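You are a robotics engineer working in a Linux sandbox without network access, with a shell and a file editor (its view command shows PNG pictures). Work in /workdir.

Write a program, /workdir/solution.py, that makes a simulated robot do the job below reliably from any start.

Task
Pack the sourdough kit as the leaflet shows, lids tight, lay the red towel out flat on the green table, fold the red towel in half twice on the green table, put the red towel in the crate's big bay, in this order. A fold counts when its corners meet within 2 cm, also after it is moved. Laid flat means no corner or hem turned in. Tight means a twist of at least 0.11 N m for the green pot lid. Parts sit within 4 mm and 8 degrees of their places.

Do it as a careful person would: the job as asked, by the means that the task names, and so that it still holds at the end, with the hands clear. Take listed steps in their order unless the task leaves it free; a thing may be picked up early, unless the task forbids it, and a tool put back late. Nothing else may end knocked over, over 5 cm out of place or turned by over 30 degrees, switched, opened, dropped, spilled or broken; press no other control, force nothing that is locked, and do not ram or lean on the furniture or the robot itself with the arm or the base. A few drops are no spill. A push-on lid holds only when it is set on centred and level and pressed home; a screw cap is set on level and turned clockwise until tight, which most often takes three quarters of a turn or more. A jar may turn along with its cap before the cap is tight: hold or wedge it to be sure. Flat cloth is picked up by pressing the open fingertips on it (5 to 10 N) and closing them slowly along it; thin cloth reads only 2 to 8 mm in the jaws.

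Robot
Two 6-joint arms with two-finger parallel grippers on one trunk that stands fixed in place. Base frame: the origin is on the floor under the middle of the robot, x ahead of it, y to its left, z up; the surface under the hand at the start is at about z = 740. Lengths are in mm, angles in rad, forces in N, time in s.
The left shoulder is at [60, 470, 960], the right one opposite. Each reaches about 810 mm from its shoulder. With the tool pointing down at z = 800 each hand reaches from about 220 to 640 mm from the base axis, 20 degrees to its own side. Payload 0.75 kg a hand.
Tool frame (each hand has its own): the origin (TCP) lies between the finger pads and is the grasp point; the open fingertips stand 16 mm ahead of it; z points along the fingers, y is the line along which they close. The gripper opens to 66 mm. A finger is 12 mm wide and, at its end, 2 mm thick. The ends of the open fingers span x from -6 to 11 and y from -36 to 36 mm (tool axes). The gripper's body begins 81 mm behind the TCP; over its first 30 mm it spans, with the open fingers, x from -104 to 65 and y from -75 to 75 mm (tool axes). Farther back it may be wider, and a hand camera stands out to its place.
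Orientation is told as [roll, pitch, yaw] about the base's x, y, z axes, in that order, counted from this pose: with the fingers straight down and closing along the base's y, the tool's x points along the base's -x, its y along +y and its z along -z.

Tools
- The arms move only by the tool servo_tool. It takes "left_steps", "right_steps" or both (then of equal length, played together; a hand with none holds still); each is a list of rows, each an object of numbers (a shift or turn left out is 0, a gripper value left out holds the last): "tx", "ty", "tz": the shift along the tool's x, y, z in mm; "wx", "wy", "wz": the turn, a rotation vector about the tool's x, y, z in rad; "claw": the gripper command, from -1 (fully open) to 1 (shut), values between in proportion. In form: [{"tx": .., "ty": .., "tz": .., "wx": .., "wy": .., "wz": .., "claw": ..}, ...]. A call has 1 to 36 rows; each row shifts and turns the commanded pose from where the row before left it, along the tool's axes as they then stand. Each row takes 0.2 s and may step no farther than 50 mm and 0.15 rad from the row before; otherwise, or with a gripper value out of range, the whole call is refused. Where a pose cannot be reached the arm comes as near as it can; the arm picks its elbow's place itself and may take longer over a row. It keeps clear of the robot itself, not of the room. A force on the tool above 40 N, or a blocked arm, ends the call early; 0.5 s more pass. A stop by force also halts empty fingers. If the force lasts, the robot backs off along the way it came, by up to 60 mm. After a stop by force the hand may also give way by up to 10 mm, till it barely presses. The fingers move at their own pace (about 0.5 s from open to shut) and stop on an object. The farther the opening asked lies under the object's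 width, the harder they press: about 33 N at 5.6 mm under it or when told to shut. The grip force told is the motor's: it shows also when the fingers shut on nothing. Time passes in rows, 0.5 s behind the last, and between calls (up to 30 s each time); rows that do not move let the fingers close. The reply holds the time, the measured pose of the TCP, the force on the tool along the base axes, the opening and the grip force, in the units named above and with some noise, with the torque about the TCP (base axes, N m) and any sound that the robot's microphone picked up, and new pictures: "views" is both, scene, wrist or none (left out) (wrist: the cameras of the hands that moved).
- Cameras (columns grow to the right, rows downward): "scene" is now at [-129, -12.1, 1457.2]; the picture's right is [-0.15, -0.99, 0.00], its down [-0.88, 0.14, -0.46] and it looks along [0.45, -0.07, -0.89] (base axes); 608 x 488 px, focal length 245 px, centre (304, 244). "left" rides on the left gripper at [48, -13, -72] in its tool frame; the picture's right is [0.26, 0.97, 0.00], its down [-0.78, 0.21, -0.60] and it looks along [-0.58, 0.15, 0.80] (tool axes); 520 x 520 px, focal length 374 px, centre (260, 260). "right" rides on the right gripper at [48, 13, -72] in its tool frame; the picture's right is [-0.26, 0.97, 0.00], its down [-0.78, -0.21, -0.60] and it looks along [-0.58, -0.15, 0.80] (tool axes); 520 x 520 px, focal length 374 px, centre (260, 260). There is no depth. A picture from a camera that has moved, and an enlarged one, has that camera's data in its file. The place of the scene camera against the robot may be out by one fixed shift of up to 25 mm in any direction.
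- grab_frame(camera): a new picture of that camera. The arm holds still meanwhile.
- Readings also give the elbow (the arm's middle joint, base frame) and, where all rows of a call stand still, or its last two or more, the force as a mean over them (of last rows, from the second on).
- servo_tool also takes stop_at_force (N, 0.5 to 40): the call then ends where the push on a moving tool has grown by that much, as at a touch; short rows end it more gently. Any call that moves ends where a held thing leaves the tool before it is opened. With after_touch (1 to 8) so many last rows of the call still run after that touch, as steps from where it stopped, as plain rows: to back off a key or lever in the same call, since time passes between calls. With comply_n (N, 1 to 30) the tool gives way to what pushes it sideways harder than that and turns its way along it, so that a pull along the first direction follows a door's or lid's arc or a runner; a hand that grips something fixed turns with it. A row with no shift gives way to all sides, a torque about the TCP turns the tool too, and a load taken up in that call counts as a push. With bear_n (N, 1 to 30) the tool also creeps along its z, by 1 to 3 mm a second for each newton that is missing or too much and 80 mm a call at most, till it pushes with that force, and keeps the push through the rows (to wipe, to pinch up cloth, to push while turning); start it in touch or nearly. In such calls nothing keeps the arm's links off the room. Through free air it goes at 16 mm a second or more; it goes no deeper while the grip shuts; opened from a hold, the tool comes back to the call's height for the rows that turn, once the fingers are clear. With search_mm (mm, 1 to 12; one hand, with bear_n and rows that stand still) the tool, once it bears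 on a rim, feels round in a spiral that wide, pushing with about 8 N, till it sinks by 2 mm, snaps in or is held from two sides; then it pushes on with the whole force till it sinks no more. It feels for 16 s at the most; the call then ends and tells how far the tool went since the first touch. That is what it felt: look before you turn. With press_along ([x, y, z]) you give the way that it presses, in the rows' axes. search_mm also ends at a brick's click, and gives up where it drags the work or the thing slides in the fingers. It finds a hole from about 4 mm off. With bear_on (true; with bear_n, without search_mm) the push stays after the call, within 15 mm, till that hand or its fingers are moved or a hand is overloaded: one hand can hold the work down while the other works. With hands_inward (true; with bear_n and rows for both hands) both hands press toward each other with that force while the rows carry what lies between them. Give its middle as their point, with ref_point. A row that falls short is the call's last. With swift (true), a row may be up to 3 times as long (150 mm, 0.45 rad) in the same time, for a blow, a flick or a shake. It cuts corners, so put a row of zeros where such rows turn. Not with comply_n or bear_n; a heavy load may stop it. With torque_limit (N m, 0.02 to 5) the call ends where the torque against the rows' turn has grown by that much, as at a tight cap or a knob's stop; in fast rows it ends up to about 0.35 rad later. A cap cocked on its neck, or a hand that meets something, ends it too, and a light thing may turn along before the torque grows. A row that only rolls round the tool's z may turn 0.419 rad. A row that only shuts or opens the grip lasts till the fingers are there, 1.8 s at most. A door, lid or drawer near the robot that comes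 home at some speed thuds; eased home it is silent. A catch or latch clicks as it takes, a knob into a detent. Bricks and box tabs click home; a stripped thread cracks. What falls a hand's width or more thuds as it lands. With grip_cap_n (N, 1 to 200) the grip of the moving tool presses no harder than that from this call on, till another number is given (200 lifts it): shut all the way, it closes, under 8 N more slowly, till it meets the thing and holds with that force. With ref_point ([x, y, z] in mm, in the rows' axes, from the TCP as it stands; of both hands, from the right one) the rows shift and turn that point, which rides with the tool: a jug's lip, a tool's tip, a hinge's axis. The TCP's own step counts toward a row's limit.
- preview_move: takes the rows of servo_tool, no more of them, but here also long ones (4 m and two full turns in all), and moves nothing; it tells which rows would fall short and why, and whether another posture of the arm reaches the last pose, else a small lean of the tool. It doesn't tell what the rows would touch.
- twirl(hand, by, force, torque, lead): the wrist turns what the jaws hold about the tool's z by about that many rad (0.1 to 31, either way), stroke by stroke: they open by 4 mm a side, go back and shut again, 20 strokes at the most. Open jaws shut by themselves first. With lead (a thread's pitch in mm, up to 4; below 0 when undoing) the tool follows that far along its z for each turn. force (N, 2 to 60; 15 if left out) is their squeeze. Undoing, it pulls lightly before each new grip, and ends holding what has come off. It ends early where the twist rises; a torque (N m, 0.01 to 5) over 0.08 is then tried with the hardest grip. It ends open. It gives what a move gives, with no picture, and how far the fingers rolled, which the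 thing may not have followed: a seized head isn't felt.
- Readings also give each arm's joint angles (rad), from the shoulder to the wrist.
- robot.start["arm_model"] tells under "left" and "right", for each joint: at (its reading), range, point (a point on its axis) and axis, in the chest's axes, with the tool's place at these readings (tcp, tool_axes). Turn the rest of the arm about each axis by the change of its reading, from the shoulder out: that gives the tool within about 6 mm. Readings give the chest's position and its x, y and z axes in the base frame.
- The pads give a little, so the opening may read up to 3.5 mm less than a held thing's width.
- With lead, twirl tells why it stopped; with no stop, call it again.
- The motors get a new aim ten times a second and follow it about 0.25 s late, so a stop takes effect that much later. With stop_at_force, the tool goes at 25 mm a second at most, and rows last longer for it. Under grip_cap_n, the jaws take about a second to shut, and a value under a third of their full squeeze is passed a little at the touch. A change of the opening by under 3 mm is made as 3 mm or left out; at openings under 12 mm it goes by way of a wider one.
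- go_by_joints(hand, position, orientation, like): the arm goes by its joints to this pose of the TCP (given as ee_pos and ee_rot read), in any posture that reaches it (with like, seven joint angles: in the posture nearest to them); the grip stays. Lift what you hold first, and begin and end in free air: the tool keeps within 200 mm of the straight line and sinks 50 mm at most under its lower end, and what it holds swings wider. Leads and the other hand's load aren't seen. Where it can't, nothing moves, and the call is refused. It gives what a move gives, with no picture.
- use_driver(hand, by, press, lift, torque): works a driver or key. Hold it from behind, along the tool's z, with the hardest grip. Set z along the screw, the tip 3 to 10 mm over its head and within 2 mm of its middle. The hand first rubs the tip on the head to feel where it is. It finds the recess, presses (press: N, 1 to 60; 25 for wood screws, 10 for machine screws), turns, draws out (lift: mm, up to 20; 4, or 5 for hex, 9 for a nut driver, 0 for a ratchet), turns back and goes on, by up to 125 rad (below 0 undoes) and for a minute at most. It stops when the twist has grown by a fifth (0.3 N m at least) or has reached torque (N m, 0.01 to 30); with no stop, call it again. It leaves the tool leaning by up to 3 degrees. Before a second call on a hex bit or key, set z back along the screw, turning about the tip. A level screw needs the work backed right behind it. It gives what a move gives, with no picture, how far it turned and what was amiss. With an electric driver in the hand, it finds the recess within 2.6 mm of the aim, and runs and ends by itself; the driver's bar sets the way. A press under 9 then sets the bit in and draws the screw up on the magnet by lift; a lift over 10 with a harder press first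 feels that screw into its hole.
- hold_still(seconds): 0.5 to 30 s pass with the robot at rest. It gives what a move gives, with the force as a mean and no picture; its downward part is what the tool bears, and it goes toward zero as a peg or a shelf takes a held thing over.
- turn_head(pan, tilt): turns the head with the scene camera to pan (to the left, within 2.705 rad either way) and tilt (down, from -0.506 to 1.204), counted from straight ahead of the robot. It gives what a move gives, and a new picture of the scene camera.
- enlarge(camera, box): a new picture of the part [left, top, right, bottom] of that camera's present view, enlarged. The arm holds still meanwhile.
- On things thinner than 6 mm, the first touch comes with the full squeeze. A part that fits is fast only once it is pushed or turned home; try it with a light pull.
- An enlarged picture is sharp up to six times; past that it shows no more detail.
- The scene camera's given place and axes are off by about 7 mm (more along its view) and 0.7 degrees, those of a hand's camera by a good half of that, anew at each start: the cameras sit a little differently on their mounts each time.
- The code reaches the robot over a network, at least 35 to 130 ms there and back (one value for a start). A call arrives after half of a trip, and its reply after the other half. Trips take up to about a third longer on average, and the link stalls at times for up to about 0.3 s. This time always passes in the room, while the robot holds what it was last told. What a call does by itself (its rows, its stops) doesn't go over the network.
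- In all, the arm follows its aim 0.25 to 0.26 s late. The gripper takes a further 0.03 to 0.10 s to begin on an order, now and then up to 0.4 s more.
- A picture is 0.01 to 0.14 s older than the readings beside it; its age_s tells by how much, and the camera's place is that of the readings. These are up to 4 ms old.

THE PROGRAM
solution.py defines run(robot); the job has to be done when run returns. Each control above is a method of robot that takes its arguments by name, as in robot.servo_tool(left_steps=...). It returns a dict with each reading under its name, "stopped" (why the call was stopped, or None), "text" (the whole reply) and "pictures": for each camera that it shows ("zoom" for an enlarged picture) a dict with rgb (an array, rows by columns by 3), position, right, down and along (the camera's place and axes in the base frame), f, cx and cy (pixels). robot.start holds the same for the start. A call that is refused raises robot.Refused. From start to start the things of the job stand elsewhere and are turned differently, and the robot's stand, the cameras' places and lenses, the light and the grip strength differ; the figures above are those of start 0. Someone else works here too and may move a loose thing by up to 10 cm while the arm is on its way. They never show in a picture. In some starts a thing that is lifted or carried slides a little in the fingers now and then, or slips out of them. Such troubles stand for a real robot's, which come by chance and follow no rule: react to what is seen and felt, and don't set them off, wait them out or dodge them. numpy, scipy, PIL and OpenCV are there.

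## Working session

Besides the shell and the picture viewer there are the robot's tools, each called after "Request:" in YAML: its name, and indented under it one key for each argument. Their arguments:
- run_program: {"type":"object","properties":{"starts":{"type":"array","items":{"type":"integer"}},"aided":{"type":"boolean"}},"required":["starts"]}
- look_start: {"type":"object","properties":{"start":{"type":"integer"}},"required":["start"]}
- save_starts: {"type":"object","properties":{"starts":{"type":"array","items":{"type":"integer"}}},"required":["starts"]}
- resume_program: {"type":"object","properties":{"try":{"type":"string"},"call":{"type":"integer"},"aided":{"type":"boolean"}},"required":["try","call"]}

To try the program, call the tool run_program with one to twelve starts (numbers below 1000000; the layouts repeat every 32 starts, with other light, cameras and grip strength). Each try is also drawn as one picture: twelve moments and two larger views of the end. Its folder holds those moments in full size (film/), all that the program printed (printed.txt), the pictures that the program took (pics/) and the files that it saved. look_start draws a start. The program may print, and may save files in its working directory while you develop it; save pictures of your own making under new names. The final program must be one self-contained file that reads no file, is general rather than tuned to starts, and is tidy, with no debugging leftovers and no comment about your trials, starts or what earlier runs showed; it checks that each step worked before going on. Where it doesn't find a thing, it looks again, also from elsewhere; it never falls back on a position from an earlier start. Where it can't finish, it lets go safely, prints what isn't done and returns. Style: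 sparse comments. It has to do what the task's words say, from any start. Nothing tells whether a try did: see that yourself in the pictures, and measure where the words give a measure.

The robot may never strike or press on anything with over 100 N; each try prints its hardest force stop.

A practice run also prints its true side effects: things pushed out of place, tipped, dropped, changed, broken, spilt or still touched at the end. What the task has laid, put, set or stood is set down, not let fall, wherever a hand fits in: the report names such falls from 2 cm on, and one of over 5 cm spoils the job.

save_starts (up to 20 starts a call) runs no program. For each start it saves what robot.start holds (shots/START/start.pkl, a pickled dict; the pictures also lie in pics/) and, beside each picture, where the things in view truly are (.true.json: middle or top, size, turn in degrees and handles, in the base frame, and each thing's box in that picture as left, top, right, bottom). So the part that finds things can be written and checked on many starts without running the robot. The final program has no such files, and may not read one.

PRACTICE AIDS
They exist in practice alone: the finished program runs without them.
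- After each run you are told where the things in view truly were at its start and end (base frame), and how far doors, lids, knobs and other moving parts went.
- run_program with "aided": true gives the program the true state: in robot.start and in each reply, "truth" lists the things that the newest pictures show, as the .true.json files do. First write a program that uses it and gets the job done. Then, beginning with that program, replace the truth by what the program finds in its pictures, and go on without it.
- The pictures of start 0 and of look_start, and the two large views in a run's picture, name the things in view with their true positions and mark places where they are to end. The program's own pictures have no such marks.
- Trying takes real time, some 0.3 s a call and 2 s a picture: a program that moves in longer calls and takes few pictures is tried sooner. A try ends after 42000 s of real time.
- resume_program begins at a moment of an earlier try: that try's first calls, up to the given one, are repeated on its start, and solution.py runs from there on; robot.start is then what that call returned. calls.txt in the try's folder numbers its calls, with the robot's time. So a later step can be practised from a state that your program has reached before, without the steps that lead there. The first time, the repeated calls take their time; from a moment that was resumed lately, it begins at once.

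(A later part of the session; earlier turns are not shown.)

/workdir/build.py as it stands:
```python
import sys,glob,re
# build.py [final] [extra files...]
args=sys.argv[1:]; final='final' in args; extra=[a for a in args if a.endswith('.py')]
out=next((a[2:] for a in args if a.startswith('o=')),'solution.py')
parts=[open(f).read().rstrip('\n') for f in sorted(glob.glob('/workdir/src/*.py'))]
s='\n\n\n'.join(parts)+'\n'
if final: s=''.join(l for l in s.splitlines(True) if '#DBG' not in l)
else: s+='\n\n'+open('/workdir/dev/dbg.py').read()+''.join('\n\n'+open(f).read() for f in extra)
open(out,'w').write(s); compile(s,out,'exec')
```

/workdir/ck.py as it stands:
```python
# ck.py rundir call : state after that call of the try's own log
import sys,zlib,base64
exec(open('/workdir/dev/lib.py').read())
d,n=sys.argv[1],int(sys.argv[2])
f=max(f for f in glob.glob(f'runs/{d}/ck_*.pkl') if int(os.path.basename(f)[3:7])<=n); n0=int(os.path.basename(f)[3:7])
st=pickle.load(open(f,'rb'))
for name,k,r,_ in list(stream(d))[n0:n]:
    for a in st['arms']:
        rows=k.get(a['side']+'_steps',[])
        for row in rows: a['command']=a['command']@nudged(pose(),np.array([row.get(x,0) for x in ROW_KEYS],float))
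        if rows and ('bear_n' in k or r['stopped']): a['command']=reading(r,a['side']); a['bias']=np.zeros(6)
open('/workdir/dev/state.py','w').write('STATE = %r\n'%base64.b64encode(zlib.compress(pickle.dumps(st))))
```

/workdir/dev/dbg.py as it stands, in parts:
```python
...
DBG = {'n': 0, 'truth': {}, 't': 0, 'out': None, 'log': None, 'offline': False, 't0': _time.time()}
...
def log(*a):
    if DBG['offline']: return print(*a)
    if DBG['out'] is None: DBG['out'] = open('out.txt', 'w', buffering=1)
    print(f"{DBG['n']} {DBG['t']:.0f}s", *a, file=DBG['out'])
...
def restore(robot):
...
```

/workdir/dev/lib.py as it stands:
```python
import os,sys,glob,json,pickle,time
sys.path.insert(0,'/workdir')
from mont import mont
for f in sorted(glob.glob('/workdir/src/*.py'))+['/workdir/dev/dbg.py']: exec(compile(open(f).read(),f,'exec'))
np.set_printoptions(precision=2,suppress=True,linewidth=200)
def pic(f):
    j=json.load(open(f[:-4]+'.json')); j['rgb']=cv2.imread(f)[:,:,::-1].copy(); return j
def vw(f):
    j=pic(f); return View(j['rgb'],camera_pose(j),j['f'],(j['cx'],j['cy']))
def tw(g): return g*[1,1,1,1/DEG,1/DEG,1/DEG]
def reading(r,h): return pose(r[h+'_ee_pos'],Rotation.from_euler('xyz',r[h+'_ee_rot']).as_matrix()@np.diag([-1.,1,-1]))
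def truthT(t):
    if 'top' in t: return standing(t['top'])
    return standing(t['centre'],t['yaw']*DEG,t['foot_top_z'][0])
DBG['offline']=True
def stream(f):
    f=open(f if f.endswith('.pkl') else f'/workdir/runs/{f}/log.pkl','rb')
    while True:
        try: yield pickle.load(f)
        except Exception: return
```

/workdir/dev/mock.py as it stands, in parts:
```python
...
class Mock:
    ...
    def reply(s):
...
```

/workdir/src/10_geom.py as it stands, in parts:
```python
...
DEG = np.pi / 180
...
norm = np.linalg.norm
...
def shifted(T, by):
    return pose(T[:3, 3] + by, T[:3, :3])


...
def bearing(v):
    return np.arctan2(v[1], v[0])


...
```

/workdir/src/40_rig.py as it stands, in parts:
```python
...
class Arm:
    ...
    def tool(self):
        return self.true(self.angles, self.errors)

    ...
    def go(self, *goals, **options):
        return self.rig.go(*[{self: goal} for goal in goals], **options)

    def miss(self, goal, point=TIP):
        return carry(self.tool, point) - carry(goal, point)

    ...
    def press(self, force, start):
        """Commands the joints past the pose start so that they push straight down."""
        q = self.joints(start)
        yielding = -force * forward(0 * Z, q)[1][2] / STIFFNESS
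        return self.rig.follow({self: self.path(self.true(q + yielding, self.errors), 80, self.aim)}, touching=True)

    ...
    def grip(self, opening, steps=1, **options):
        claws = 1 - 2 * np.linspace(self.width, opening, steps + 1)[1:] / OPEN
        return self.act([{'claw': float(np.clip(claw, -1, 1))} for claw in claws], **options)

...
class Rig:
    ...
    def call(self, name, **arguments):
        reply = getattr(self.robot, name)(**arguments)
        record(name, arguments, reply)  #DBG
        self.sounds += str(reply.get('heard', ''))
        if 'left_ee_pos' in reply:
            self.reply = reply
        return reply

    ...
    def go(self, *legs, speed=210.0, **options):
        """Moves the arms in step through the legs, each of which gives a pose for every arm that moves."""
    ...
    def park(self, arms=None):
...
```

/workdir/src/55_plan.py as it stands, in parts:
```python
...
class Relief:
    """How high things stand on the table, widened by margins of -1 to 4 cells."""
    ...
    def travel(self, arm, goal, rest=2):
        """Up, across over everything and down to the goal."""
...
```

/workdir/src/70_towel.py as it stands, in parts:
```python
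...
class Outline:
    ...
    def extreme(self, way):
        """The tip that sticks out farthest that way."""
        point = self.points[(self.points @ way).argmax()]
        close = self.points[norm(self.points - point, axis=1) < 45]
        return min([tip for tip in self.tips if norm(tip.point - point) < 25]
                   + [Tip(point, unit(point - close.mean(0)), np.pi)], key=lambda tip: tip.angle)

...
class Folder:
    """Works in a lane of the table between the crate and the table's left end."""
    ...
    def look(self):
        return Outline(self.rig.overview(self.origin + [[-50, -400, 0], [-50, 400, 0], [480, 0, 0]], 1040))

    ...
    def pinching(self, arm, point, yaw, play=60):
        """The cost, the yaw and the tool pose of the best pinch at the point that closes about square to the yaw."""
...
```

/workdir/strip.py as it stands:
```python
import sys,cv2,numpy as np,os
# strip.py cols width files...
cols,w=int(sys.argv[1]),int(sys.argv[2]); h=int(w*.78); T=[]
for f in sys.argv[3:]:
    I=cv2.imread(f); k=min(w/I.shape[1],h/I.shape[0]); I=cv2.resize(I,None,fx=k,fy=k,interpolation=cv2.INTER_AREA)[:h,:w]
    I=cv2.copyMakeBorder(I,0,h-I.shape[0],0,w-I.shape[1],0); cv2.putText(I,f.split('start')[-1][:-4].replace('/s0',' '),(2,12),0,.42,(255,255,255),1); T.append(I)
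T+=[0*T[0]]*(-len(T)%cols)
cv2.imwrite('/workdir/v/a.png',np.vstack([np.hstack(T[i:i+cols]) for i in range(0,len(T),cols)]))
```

View /workdir/v/a.png

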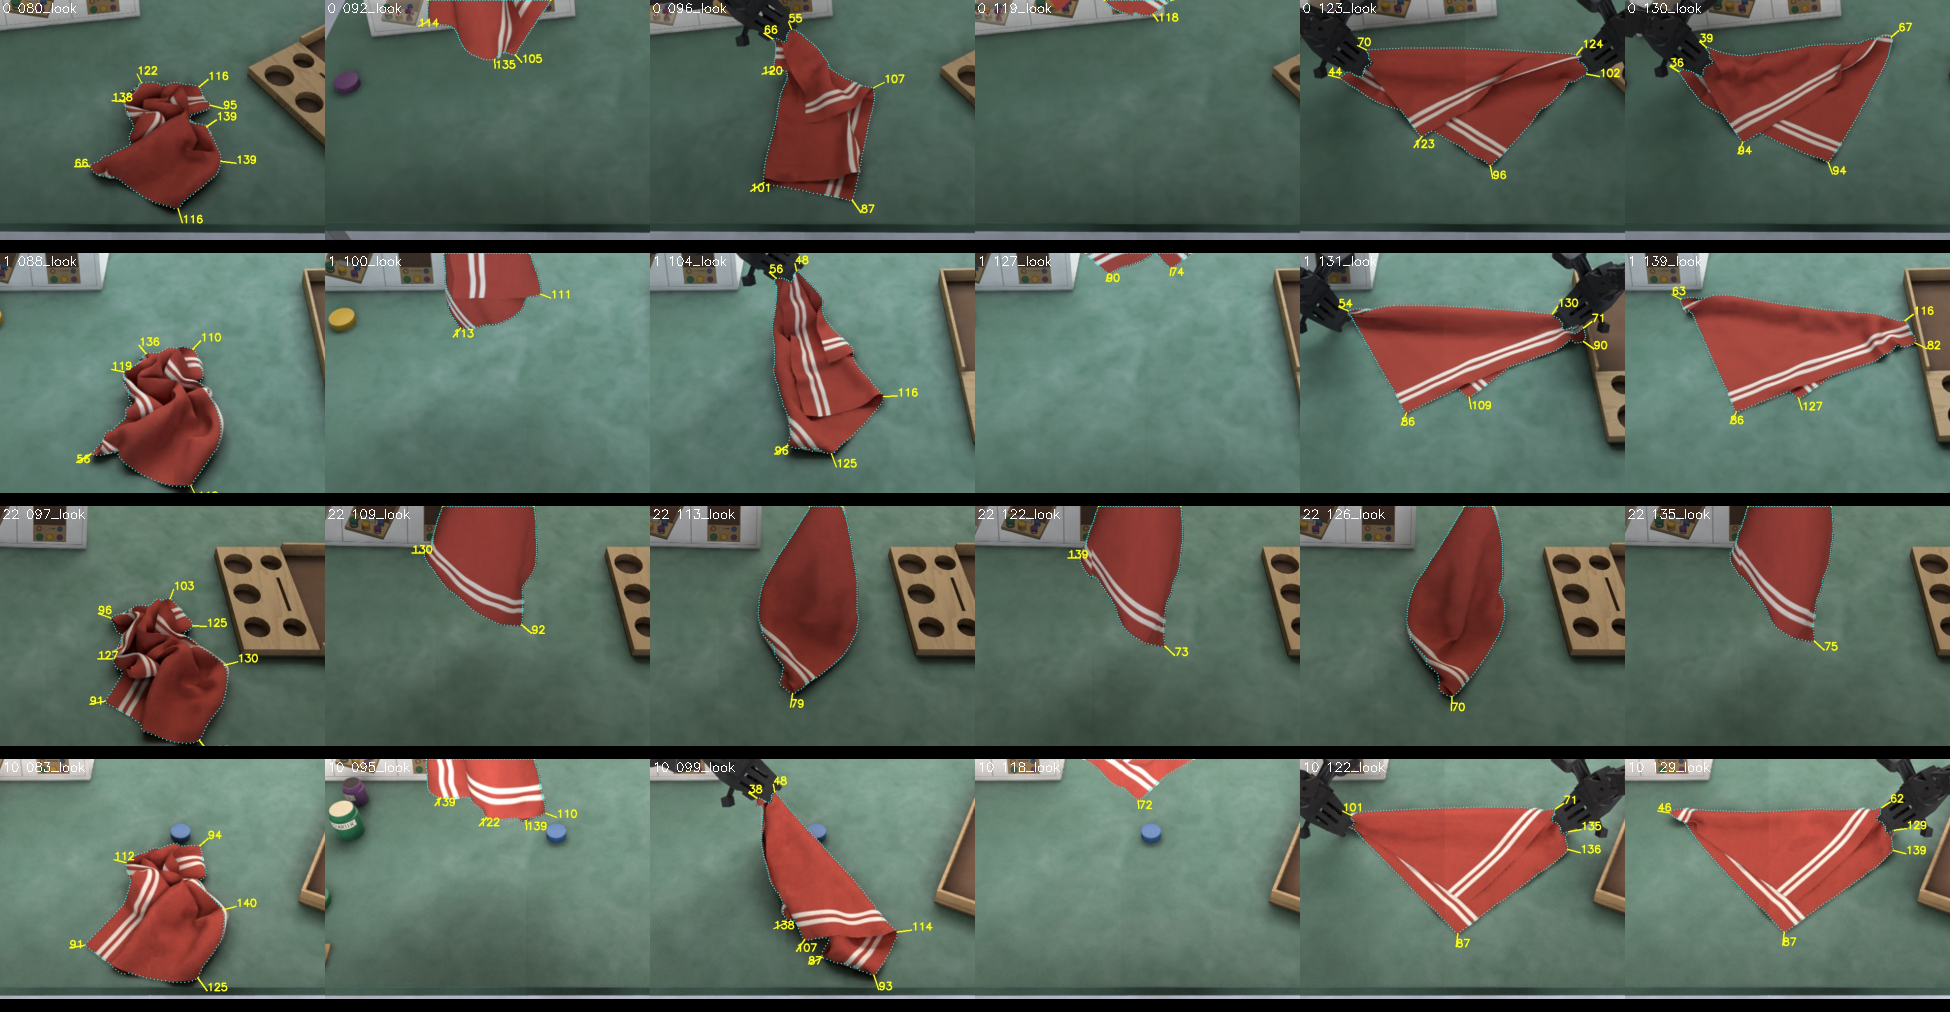

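```bash
cd /workdir && cat > dev/tl.py <<'E'
import sys,re,ast,numpy as np
# compact towel log
for d in sys.argv[1:]:
    print('==',d); on=False; last=None; mx=np.zeros(6)
    for l in open(f'/workdir/runs/{d}/out.txt'):
        on|='origin' in l
        if not on or 'moved True' in l or 'look area' in l: continue
        if 'CLOTH' in l:
            c=np.array(ast.literal_eval(re.search(r'\[\[.*\]\]',l).group())); last=c,l.split(']]')[1].split()[:2]
            mx=np.maximum(mx,[np.linalg.norm(c[i]-c[j]) for i,j in ((0,1),(2,3),(1,2),(0,3),(0,2),(1,3))])
            if 'hang ' in l: print('   z',c[:,2]-740,end=' ')
            elif 'CLOTH  ' not in l: print(l[:130].strip().rstrip('{}'))
            continue
        if ' pinch ' in l:
            p=np.array(re.search(r'\[(.*?)\]',l).group(1).split(),float); 
            print('\n',l.split()[0],'pinch',l.split()[3],np.int32(p[:2]),re.search('yaw.*lean \d+',l).group(),'w',l.split(']')[2].split()[0],'d',np.int32(np.linalg.norm(last[0]-p,axis=1)) if last else '',end=' ')
        elif ' span ' in l: print('span %.0f'%float(l.split()[-1]),end=' ')
        elif ' length ' in l: print('len %.0f'%float(l.split()[-1]),end=' ')
        elif 'flaw' in l: print('\n',l.strip(),last[0].tolist(),last[1],end='')
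        else: print('\n',l.strip()[:140],end=' ')
    print('\n max',np.int32(mx))
E
python3 dev/tl.py 019_start{0,2,4,5,8,10} 2>/dev/null; python3 strip.py 8 245 $(for s in 2 8 5; do ls runs/019_start$s/s*look.jpg | tail -n +3| head -16; done)
```

```text
== 019_start0

 78 147s origin [295.   65.9 740. ] (45, 30, 0, 0) 
 80 147s flaw 46.2 [192.6 211.5 146.5 221.4] [[471, 8, 741], [531, -96, 743], [353, -21, 748], [348, 95, 752]] ['0.26', '801.0']
 85 pinch left [364  77] yaw -87 lean 0 w 7.9 d [127 240  99  25]    z [ 1  3  8 12] len 383 
 101 pinch right [323   5] yaw 32 lean 0 w 2.2 d [147 230  40  93] span 463    z [ 1  3  8 12] len 198 
 135 pinch right [397  54] yaw 20 lean 9 w 2.2 d [ 86 201  87  64] span 381    z [ 1  3  8 12] len 227 
 163 pinch left [396   0] yaw -6 lean 0 w 5.4 d [ 74 165  49 106] span 267    z [ 1  3  8 12] len 339 
 189 pinch left [357 223] yaw -41 lean 0 w 2.2 d [243 363 244 129] span 488    z [ 1  3  8 12] 
 204 343s TROUBLE the towel is not in view span 492    z [ 1  3  8 12] 
 211 348s TROUBLE the towel is not in view span 496    z [ 1  3  8 12] 
 218 354s TROUBLE the towel is not in view span 498    z [ 1  3  8 12] 
 225 359s TROUBLE the towel is not in view 
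 225 359s TROUBLE the towel does not lie flat 
 max [120 116 193 151 121 264]
== 019_start2

 99 165s origin [295.  67. 740.] (0, 0, 45, 30) 
 101 165s flaw 53.2 [206.7 257.4 150.7 241. ] [[470, 22, 741], [540, -83, 752], [350, -58, 741], [351, 77, 741]] ['0.29', '801.0']
 106 pinch left [349  44] yaw -90 lean 0 w 2.0 d [122 229 102  32]    z [223  88 252 528] len 431 
 122 pinch right [272 -96] yaw -4 lean 0 w 8.7 d [242  28 190 410] span 480    z [211 440 233 429] len 215 
 150 pinch left [391  69] yaw -14 lean 0 w 0.0 d [ 27 312  28 328] 
 151 247s TROUBLE the fingers missed the towel    z [207 551 225  62] len 525 
 169 pinch left [381  33] yaw -37 lean 0 w 2.9 d [231 351 245  30] span 432    z [190 461 229 432] len 284 
 198 pinch left [373  69] yaw -4 lean 0 w 2.6 d [ 28 303  22 333] span 311    z [452 466 448 127] len 293 
 222 pinch left [359 230] yaw -27 lean 0 w 8.1 d [211 386 240  42] 
 223 372s   ! servo_tool {'stopped': 'stopped in row 1 (left hand): the held thing left the tool; the commanded pose is now the measured one' 
 223 372s TROUBLE the fingers missed the towel    z [201 547 223  62] len 525 
 241 pinch left [364  21] yaw -48 lean 0 w 7.0 d [217 354 212  30] span 466    z [199 444 274 437] len 263 
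 272 pinch left [374  39] yaw -0 lean 0 w 2.3 d [ 31 307  39 339] span 302    z [447 468 128 123] len 352 
 296 pinch right [353 -93] yaw 50 lean 0 w 2.6 d [404 177  26 305] 
 297 493s TROUBLE the towel does not lie flat 
 max [354 344 355 358 450 514]
== 019_start4

 92 153s origin [295.   71.2 740. ] (45, 30, 0, 0) 
 94 153s flaw 55.3 [211.7 248.4 133.9 213.4] [[431, 81, 741], [500, -16, 741], [301, 23, 741], [285, 145, 751]] ['0.27', '798.0']
 99 pinch left [310 116] yaw -55 lean 0 w 5.7 d [125 230  93  39]    z [222  79 262 547] len 422 
 115 pinch right [300 -64] yaw 3 lean 0 w 0.0 d [174  34 190 361] 
 116 200s   ! servo_tool {'stopped': 'stopped in row 1 (right hand): the held thing left the tool; the commanded pose is now the measured one 
 116 200s TROUBLE the fingers missed the towel    z [223  78 261 552] len 443 
 135 pinch right [328 -35] yaw -8 lean 0 w 0.0 d [133  35 176 335] 
 136 234s TROUBLE the fingers missed the towel    z [223  78 263 557] len 429 
 155 pinch right [332 -58] yaw 5 lean 0 w 0.0 d [132  34 177 338] 
 156 275s TROUBLE the fingers missed the towel    z [226  80 265 558] len 429 
 175 pinch right [312 -55] yaw -1 lean 0 w 0.0 d [142  34 172 351] 
 176 310s TROUBLE the fingers missed the towel    z [226  80 264 557] len 433 
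 195 pinch right [319 -57] yaw 1 lean 0 w 0.0 d [138  33 183 349] 
 196 346s TROUBLE the fingers missed the towel    z [222  77 263 554] len 435 
 215 pinch right [325 -54] yaw 2 lean 0 w 0.0 d [135  34 181 345] 
 216 383s   ! servo_tool {'stopped': 'stopped in row 1 (right hand): the held thing left the tool; the commanded pose is now the measured one 
 216 383s TROUBLE the fingers missed the towel    z [230  84 270 562] len 427 
 235 pinch right [318 -60] yaw 2 lean 0 w 0.0 d [139  33 187 347] 
 236 417s TROUBLE the fingers missed the towel    z [226  82 267 559] len 427 
 255 pinch right [319 -64] yaw 1 lean 0 w 4.6 d [138  33 187 348] 
 256 458s   ! servo_tool {'stopped': 'stopped in row 1 (right hand): the held thing left the tool; the commanded pose is now the measured one 
 256 458s TROUBLE the fingers missed the towel 
 259 466s TROUBLE the towel does not lie flat 
 max [191 296 218 337 142 485]
== 019_start5

 92 176s origin [295.  30. 740.] (45, 30, 0, 0) 
 94 176s flaw 39.3 [194.8 233.1 111.9 165.5] [[409, -142, 741], [472, -243, 754], [276, -189, 741], [297, -80, 741]] ['0.25', '799.0']
 99 pinch right [ 282 -104] yaw 86 lean 0 w 0.0 d [132 234  84  28] 
 100 188s TROUBLE the fingers missed the towel 
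 105 197s flaw 38.9 [193.5 233.8 115.1 163.7] [[409, -142, 741], [472, -243, 754], [276, -189, 741], [297, -80, 741]] ['0.25', '799.0']
 110 pinch right [ 293 -105] yaw 76 lean 0 w 6.6 d [121 225  85  25]    z [ 1 14  1  1] len 504 
 126 241s   ! servo_tool {'stopped': 'stopped in row 5 (left hand): the held thing left the tool; the commanded pose is now the measured one' 
 126 pinch left [356 -68] yaw -31 lean 15 w 5.3 d [ 90 209 145  60] span 522    z [ 1 14  1  1] len 425 
 162 pinch right [ 252 -289] yaw -163 lean 0 w 0.0 d [214 224 103 214] 
 163 293s TROUBLE the fingers missed the towel    z [ 1 14  1  1] len 525 
 182 pinch right [ 251 -290] yaw -168 lean 0 w 9.9 d [216 226 104 215] span 588    z [ 1 14  1  1] len 425 
 205 pinch right [ 253 -224] yaw 164 lean 0 w 1.7 d [176 219  42 150] 
 207 377s   ! servo_tool {'stopped': 'stopped in row 4 (right hand): the held thing left the tool; the commanded pose is now the measured one 
 207 377s   moved False [('left', array([  1.5,   0.4, -26.9]), 5.6, 19, [-2.1, -0.1, -0.4]), ('right', array([ -0. ,   1. , -68.3]), 0.0, 20 
 207 377s TROUBLE the towel slipped out of the fingers    z [ 1 14  1  1] len 525 
 225 pinch right [ 252 -216] yaw 162 lean 0 w 2.0 d [172 221  35 143] span 548    z [ 1 14  1  1] len 425 
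 248 pinch right [ 248 -339] yaw -166 lean 3 w 3.3 d [254 244 152 263] 
 249 456s TROUBLE the towel does not lie flat 
 max [119 111 203 128 141 239]
== 019_start8

 86 163s origin [295.   98.4 740. ] (45, 30, 0, 0) 
 88 163s flaw 54.6 [209.9 237.  140.4 222.5] [[431, -19, 741], [500, -116, 741], [301, -77, 741], [285, 45, 751]] ['0.27', '798.0']
 93 pinch left [294  14] yaw -56 lean 0 w 3.3 d [140 243  91  33]    z [198  94 315 536] len 437 
 109 pinch right [290  76] yaw 126 lean 12 w 7.8 d [ 68  23 224 320] span 413    z [225 467 223 457] len 242 
 138 pinch left [392 129] yaw -14 lean 0 w 2.2 d [ 26 294  21 294] span 321    z [156 465 444 131] len 380 
 163 pinch right [368   1] yaw 40 lean 0 w 4.1 d [ 23 272 355 290] span 453    z [445 238 441 211] len 226 
 193 pinch left [385 105] yaw -5 lean 0 w 2.2 d [297  54 322  19] span 312    z [446 178 154 429] len 304 
 213 376s flaw 19.6 [388.2 303.8 332.7 295.2] [[584, -24, 747], [355, -74, 758], [334, 299, 741], [585, 250, 766]] ['0.76', '766.0']
 218 pinch left [343 270] yaw -43 lean 0 w 3.0 d [380 345  29 243] 
 224 pinch right [352 -55] yaw 47 lean 0 w 0.0 d [234  24 355 385] 
 225 403s TROUBLE the fingers missed the towel    z [ 95 231 530 245] len 480 
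 243 pinch right [342 -27] yaw 64 lean 0 w 5.5 d [ 21 199 342 258] span 464    z [444 231 449 230] len 225 
 274 pinch left [399  77] yaw -15 lean 0 w 0.0 d [280  20 347  16] 
 275 488s TROUBLE the fingers missed the towel 
 278 496s TROUBLE the towel does not lie flat 
 max [318 341 373 338 481 461]
== 019_start10

 81 134s origin [295.   68.6 740. ] (45, 30, 0, 0) 
 83 134s flaw 52.4 [225.6 252.9 132.1 222.8] [[461, 75, 741], [524, 0, 759], [342, 39, 741], [322, 189, 741]] ['0.29', '811.0']
 88 pinch left [329 153] yaw -80 lean 0 w 2.0 d [152 247 114  36]    z [227  97 259 524] len 383 
 104 pinch right [299 -58] yaw 13 lean 0 w 1.8 d [149  13 115 349] span 451    z [204 396 266 428] len 240 
 134 pinch left [377  49] yaw -4 lean 0 w 2.2 d [ 33 253  25 340] span 309    z [450 402 181 104] len 338 
 159 pinch right [392 -54] yaw 49 lean 0 w 2.2 d [352 170  61 249] span 415    z [453 231 415 252] len 196 
 187 pinch left [416  98] yaw -25 lean 0 w 1.8 d [212   9 224  98] span 313    z [137 438 445 408] len 297 
 212 pinch left [349 148] yaw 37 lean 0 w 3.5 d [ 49 221 273 196] span 370    z [448 279 442 374] 
 222 349s TROUBLE the towel is not in view span 392    z [449 298 445 407] 
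 230 355s TROUBLE the towel is not in view span 395    z [449 303 442 411] 
 237 360s TROUBLE the towel is not in view 
 237 360s TROUBLE the towel does not lie flat 
 max [317 330 276 377 403 468]
```

View /workdir/v/a.png

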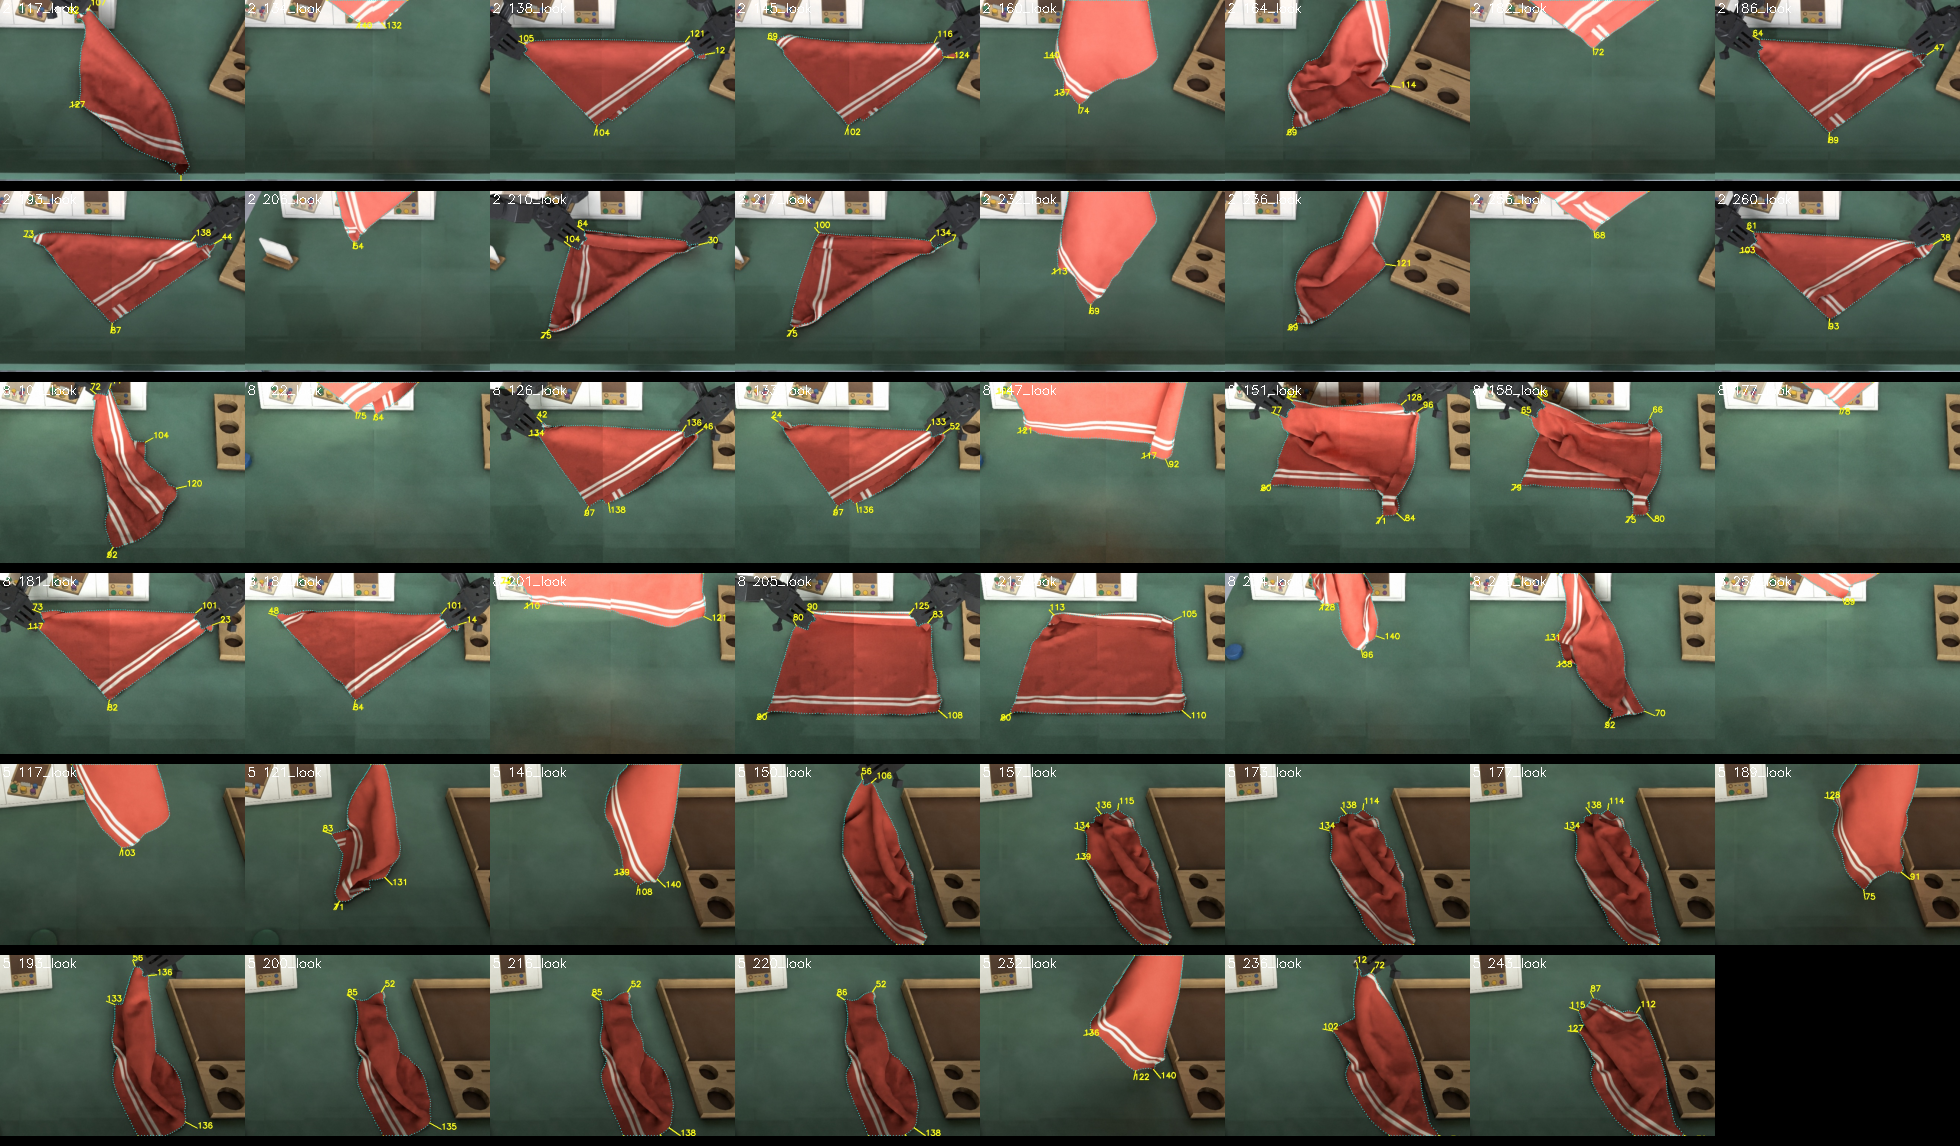

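```bash
cd /workdir && python3 - <<'E'
import re,glob,ast,numpy as np
for d in sorted(glob.glob('runs/01[5689]_start*')):
    L=open(d+'/out.txt').read().split('\n'); R=[]; mx=np.zeros(6); prev=None
    for a,b in zip(L,L[1:]):
        if 'CLOTH' in b:
            c=np.array(ast.literal_eval(re.search(r'\[\[.*\]\]',b).group())); o,t=map(float,b.split(']]')[1].split()[:2])
            mx=np.maximum(mx,[np.linalg.norm(c[i]-c[j]) for i,j in ((0,1),(2,3),(1,2),(0,3),(0,2),(1,3))])
            if 'look area' in a and t<785 and o>.4: R.append(int((float(a.split()[4])*120000/o)**.5))
    print(d[5:],R,np.int32(mx))
E
python3 strip.py 4 480 runs/019_start4/s0{110,130,150,170}_look.jpg runs/019_start8/s0213_look.jpg runs/019_start8/s0199_hang.jpg runs/019_start2/s0132_hang.jpg runs/019_start22/s0126_look.jpg || ls runs/019_start{4,8,2}/s*
```

```text
015_start0 [377, 368] [160 341 374 393 428 434]
015_start10 [] [ 99 151 187 179 124 277]
015_start11 [] [138 251 283 322 212 446]
015_start15 [] [ 92 128 203 159 137 252]
015_start22 [] [123 115 174 140 130 245]
015_start25 [] [283 255 282 309 162 435]
015_start8 [] [213 233 231 329 214 443]
016_start22 [] [0 0 0 0 0 0]
018_start22 [371, 371] [301 268 388 394 469 493]
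019_start0 [] [120 116 193 151 121 264]
019_start1 [394, 383] [304 329 360 375 142 516]
019_start10 [394, 384, 369] [317 330 276 377 403 468]
019_start2 [400, 380, 392, 386, 388, 384] [354 344 355 358 450 514]
019_start22 [] [183 331 175 358 130 501]
019_start4 [] [191 296 218 337 142 485]
019_start5 [] [119 111 203 128 141 239]
019_start8 [389, 383, 399, 387, 382, 375, 391, 376] [318 341 373 338 481 461]
runs/019_start2/s0101_look.jpg
runs/019_start2/s0110_hang.jpg
runs/019_start2/s0113_look.jpg
runs/019_start2/s0117_look.jpg
runs/019_start2/s0131_hang.jpg
runs/019_start2/s0134_look.jpg
runs/019_start2/s0138_look.jpg
runs/019_start2/s0145_look.jpg
runs/019_start2/s0157_hang.jpg
runs/019_start2/s0160_look.jpg
runs/019_start2/s0164_look.jpg
runs/019_start2/s0179_hang.jpg
runs/019_start2/s0182_look.jpg
runs/019_start2/s0186_look.jpg
runs/019_start2/s0193_look.jpg
runs/019_start2/s0203_hang.jpg
runs/019_start2/s0206_look.jpg
runs/019_start2/s0210_look.jpg
runs/019_start2/s0217_look.jpg
runs/019_start2/s0229_hang.jpg
runs/019_start2/s0232_look.jpg
runs/019_start2/s0236_look.jpg
runs/019_start2/s0253_hang.jpg
runs/019_start2/s0256_look.jpg
runs/019_start2/s0260_look.jpg
runs/019_start2/s0267_look.jpg
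runs/019_start2/s0277_hang.jpg
runs/019_start2/s0280_look.jpg
runs/019_start2/s0284_look.jpg
runs/019_start2/s0291_look.jpg
runs/019_start2/solution.py
runs/019_start4/s0094_look.jpg
runs/019_start4/s0103_hang.jpg
runs/019_start4/s0106_look.jpg
runs/019_start4/s0110_look.jpg
runs/019_start4/s0122_hang.jpg
runs/019_start4/s0125_look.jpg
runs/019_start4/s0129_look.jpg
runs/019_start4/s0142_hang.jpg
runs/019_start4/s0145_look.jpg
runs/019_start4/s0149_look.jpg
runs/019_start4/s0162_hang.jpg
runs/019_start4/s0165_look.jpg
runs/019_start4/s0169_look.jpg
runs/019_start4/s0182_hang.jpg
runs/019_start4/s0185_look.jpg
runs/019_start4/s0189_look.jpg
runs/019_start4/s0202_hang.jpg
runs/019_start4/s0205_look.jpg
runs/019_start4/s0209_look.jpg
runs/019_start4/s0222_hang.jpg
runs/019_start4/s0225_look.jpg
runs/019_start4/s0229_look.jpg
runs/019_start4/s0242_hang.jpg
runs/019_start4/s0245_look.jpg
runs/019_start4/s0249_look.jpg
runs/019_start4/solution.py
runs/019_start8/s0088_look.jpg
runs/019_start8/s0097_hang.jpg
runs/019_start8/s0100_look.jpg
runs/019_start8/s0104_look.jpg
runs/019_start8/s0119_hang.jpg
runs/019_start8/s0122_look.jpg
runs/019_start8/s0126_look.jpg
runs/019_start8/s0133_look.jpg
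runs/019_start8/s0144_hang.jpg
runs/019_start8/s0147_look.jpg
runs/019_start8/s0151_look.jpg
runs/019_start8/s0158_look.jpg
runs/019_start8/s0174_hang.jpg
runs/019_start8/s0177_look.jpg
runs/019_start8/s0181_look.jpg
runs/019_start8/s0188_look.jpg
runs/019_start8/s0198_hang.jpg
runs/019_start8/s0201_look.jpg
runs/019_start8/s0205_look.jpg
runs/019_start8/s0213_look.jpg
runs/019_start8/s0231_hang.jpg
runs/019_start8/s0234_look.jpg
runs/019_start8/s0238_look.jpg
runs/019_start8/s0255_hang.jpg
runs/019_start8/s0258_look.jpg
runs/019_start8/s0262_look.jpg
runs/019_start8/s0269_look.jpg
runs/019_start8/solution.py[ WARN:0@0.012] global loadsave.cpp:275 findDecoder imread_('runs/019_start4/s0130_look.jpg'): can't open/read file: check file path/integrity
Traceback (most recent call last):
  File "/workdir/strip.py", line 5, in <module>
    I=cv2.imread(f); k=min(w/I.shape[1],h/I.shape[0]); I=cv2.resize(I,None,fx=k,fy=k,interpolation=cv2.INTER_AREA)[:h,:w]
                             ^^^^^^^
AttributeError: 'NoneType' object has no attribute 'shape'
```

View /workdir/v/a.png

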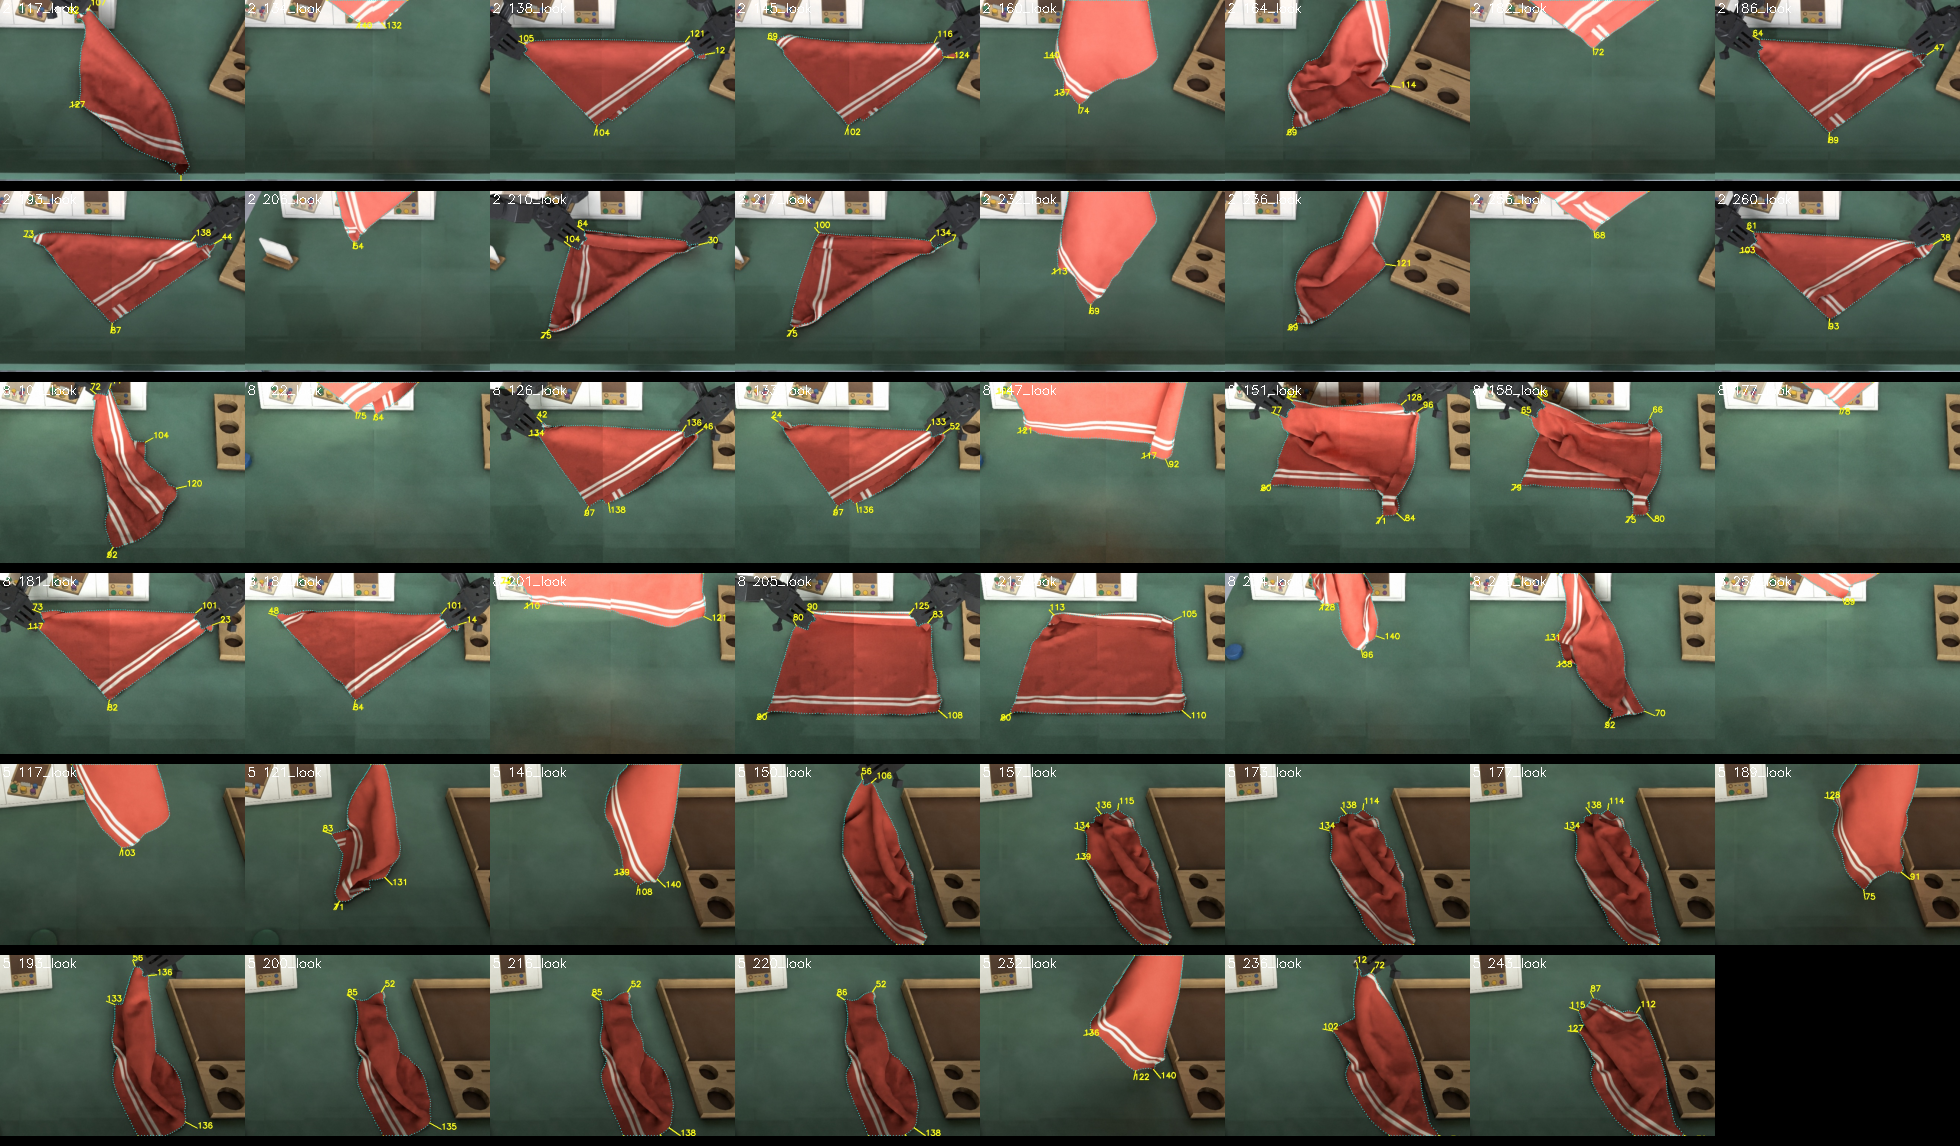

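```bash
cd /workdir && python3 strip.py 4 440 runs/019_start4/s0{110,129,149}_look.jpg runs/019_start4/s0142_hang.jpg runs/019_start8/s0213_look.jpg runs/019_start8/s0198_hang.jpg runs/019_start8/s0144_hang.jpg runs/019_start22/s0126_look.jpg && echo ok; grep -A3 -B3 "pinch right" runs/019_start4/out.txt | head -16 | cut -c1-200
```

```text
ok
108 186s   moved True [('left', array([-2.3, -1.4,  0.4]), 1.8, 30, [-9.2, 3.6, 0.8])]
110 186s   look area 0.552 [([756, 129], 56), ([727, 169], 45), ([434, 115], 131), ([272, -65], 90), ([344, -116], 125)]
110 186s   CLOTH  [[397, 81, 741], [267, -59, 741], [466, 31, 742], [560, 146, 881]] 0.35 898.0 {}
115 198s pinch right [300.7 -64.4 742. ] yaw 3 lean 0 [0.4 0.7 0.4] 0.0 [0.0, -0.8, 11.5]
116 200s   ! servo_tool {'stopped': 'stopped in row 1 (right hand): the held thing left the tool; the commanded pose is now the measured one'}
116 200s TROUBLE the fingers missed the towel
120 209s   moved True [('left', array([-1.6,  1.9,  2.1]), 1.8, 19, [-11.3, 7.5, -2.4])]
--
127 221s   moved True [('left', array([-1.5, -4. ,  0.3]), 1.8, 30, [-8.1, 5.6, 0.9])]
129 221s   look area 0.542 [([761, 173], 47), ([384, 78], 134), ([300, -31], 79), ([360, -92], 118), ([801, 130], 41)]
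129 221s   CLOTH  [[438, 42, 742], [295, -25, 741], [485, 45, 754], [561, 143, 906]] 0.33 920.0 {}
135 234s pinch right [328.7 -35.5 742. ] yaw -8 lean 0 [-1.9  0.6  0.3] 0.0 [-0.4, -1.8, 11.8]
136 234s TROUBLE the fingers missed the towel
140 245s   moved True [('left', array([ 0.4,  2.2, -1.5]), 1.8, 19, [-12.8, 8.0, -2.6])]
141 249s   moved True [('left', array([2.5, 0.5, 2.1]), 1.9, 48, [-2.4, 2.5, -8.5])]
--
```

View /workdir/v/a.png

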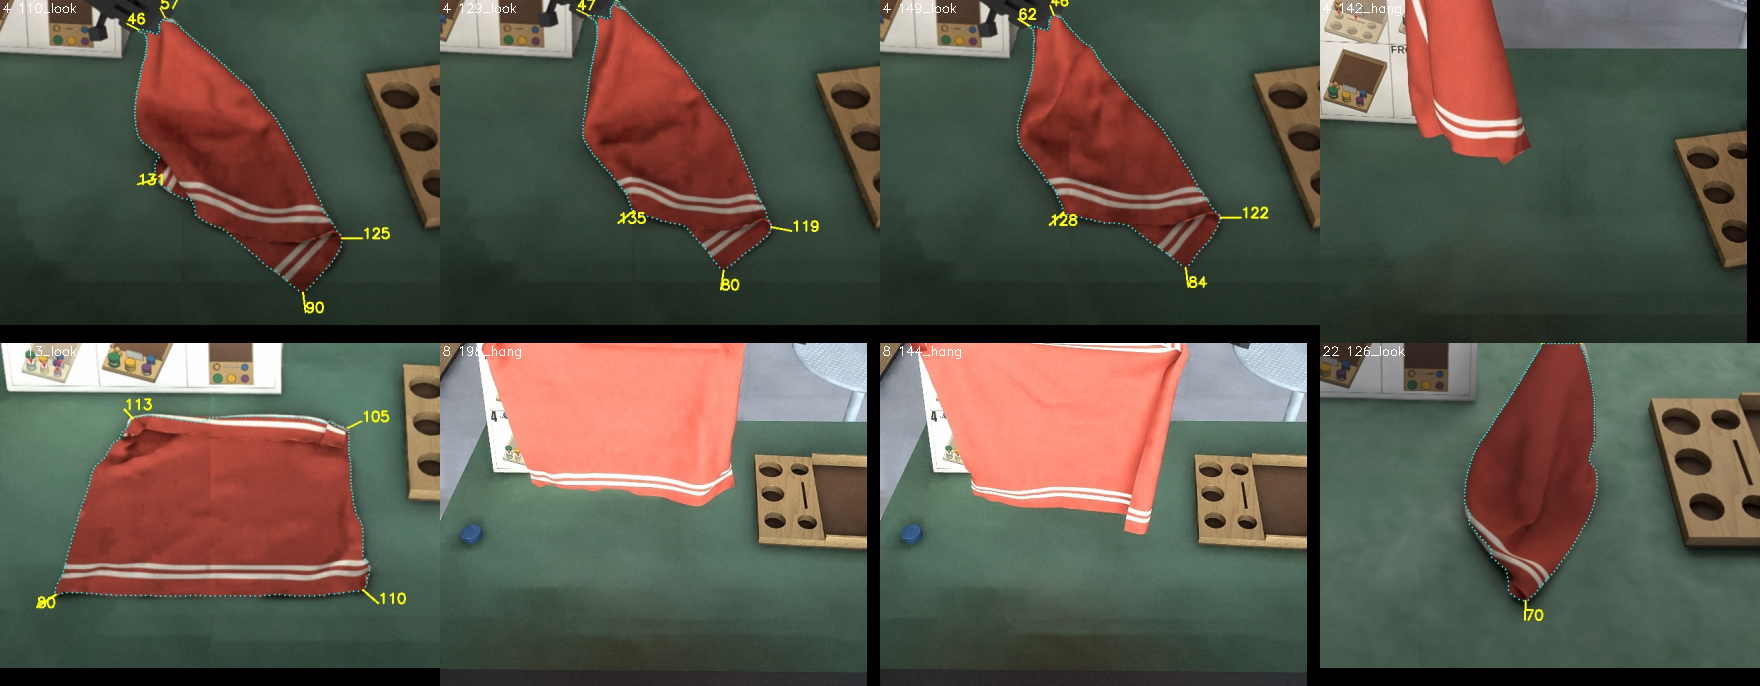

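```bash
cd /workdir && python3 ck.py 019_start4 110 && sed -n 108,112p runs/019_start4/calls.txt; cat > dev/x6.py <<'E'
def cam(rig, arm, tag):
    cv2.imwrite(f"s{DBG['n']:04d}_{tag}.jpg", np.asarray(rig.call('grab_frame', camera=arm.side)['pictures'][arm.side]['rgb'])[40:320, 80:440, ::-1])
def run(robot):
    rig, s, _ = restore(robot)
    f = Folder(rig, s); L, R = rig.arms; arm = R
    for inset, turn, gape, force, steps, watch in ((28, 0, 38, 9, 6, 1), (28, 0, 38, 4, 6, 0), (28, 0, 38, 16, 6, 0), (28, 0, 38, 9, 16, 0), (38, 0, 38, 9, 6, 0), (38, 0, 52, 9, 6, 1), (28, 90, 38, 9, 6, 1), (30, 90, 52, 9, 6, 0)):
        tip = f.look().extreme(-X)
        cost, yaw, T = f.pinching(arm, tip.point - inset * tip.out, bearing(tip.out) + turn * DEG, 0)
        arm.grip(gape)
        Relief(s, 'towel').travel(arm, shifted(T, 45 * Z), 1)
        arm.go(shifted(T, 10 * Z), speed=70); arm.aim = arm.tool; arm.press(force, T)
        log('down', arm.miss(T), rig.reply['right_ft_force'], rig.reply['right_ft_torque'], 'roll %.2f' % (arm.tool[2, 1] / DEG))
        if watch:
            cam(rig, arm, 'down')
            for w in (gape * .7, gape * .4, 0):
                arm.grip(w, 2); cam(rig, arm, 'w%.0f' % arm.width)
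        else: arm.grip(0, steps)
        w = arm.width
        arm.go(shifted(T, 12 * Z), speed=60); cam(rig, arm, 'up')
        log('RESULT', inset, turn, gape, force, steps, w, arm.width)
        arm.aim = arm.tool; arm.press(6, T); arm.grip(gape, 4)
        arm.go(shifted(T, 30 * Z), speed=60); cam(rig, arm, 'after')
        rig.park([arm])
E
python3 build.py dev/state.py dev/x6.py
```

```text
108 186.3 s servo_tool
109 186.4 s enlarge
110 186.5 s enlarge
111 188.5 s servo_tool
112 192.7 s servo_tool
```

Request:
resume_program:
  try: "019_start4"
  call: 110
  aided: true

```text
start 4: the program ran to its end; ended at 380 s after 131 calls; force stops 0; side effects: sk rest tipped; sk starter on the floor; sk flour on the floor; sk flour lid on the floor; sk seed on the floor; sk salt on the floor; picture: runs/020_start4/film.png
truly, at the start (base frame, mm): sourdough kit crate middle [527.0, -310.0, 758.0], turned -172.0 degrees; starter pot middle [341.0, 184.0, 771.0], turned -135.0 degrees; flour pot middle [550.0, 250.0, 768.0], turned 4.0 degrees; seed pot middle [384.0, 318.0, 765.0], turned -81.0 degrees; salt pot middle [568.0, 33.0, 762.0], turned 38.0 degrees; round flour brush middle [329.0, 533.0, 768.0], turned -62.0 degrees; small bowl scraper middle [417.0, 414.0, 776.0], turned -104.0 degrees; green pot lid middle [506.0, 571.0, 747.0], turned -156.0 degrees; yellow pot lid middle [597.0, 413.0, 747.0], turned -67.0 degrees; purple pot lid middle [323.0, 449.0, 747.0], turned -36.0 degrees; blue pot lid middle [309.0, 301.0, 747.0], turned -41.0 degrees; red towel middle [380.0, 32.0, 759.0], its own corners [[431.0, 81.0, 741.0], [500.0, -16.0, 741.0], [301.0, 23.0, 741.0], [285.0, 145.0, 751.0]], 27% lying open; green table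 top [550.0, 30.0, 740.0], turned -90.0 degrees; crate's big bay top [536.0, -371.0, 745.0], turned -172.0 degrees; scraper rest middle [417.0, 414.0, 749.0], turned -104.0 degrees
truly, at the end (base frame, mm): sourdough kit crate middle [512.0, -382.0, 758.0], turned -170.0 degrees; starter pot middle [378.0, 699.0, 31.0], turned -38.0 degrees; flour pot middle [123.0, 473.0, 24.0], turned 21.0 degrees; seed pot middle [382.0, 457.0, 25.0], turned -14.0 degrees; round flour brush middle [401.0, 523.0, 768.0], turned -58.0 degrees; small bowl scraper middle [455.0, 545.0, 2.0], turned -149.0 degrees; green pot lid middle [506.0, 571.0, 747.0], turned -156.0 degrees; yellow pot lid middle [6284.0, -3333.0, 25.0], turned 138.0 degrees; purple pot lid middle [323.0, 449.0, 747.0], turned -36.0 degrees; blue pot lid middle [385.0, 708.0, 69.0], turned 41.0 degrees; red towel middle [449.0, 30.0, 767.0], its own corners [[370.0, 83.0, 741.0], [264.0, -116.0, 745.0], [441.0, 23.0, 742.0], [561.0, 147.0, 881.0]], 37% lying open; crate's big bay top [523.0, -443.0, 745.0], turned -170.0 degrees; sourdough kit leaflet middle [768.0, 396.0, 873.0], turned -94.0 degrees
```

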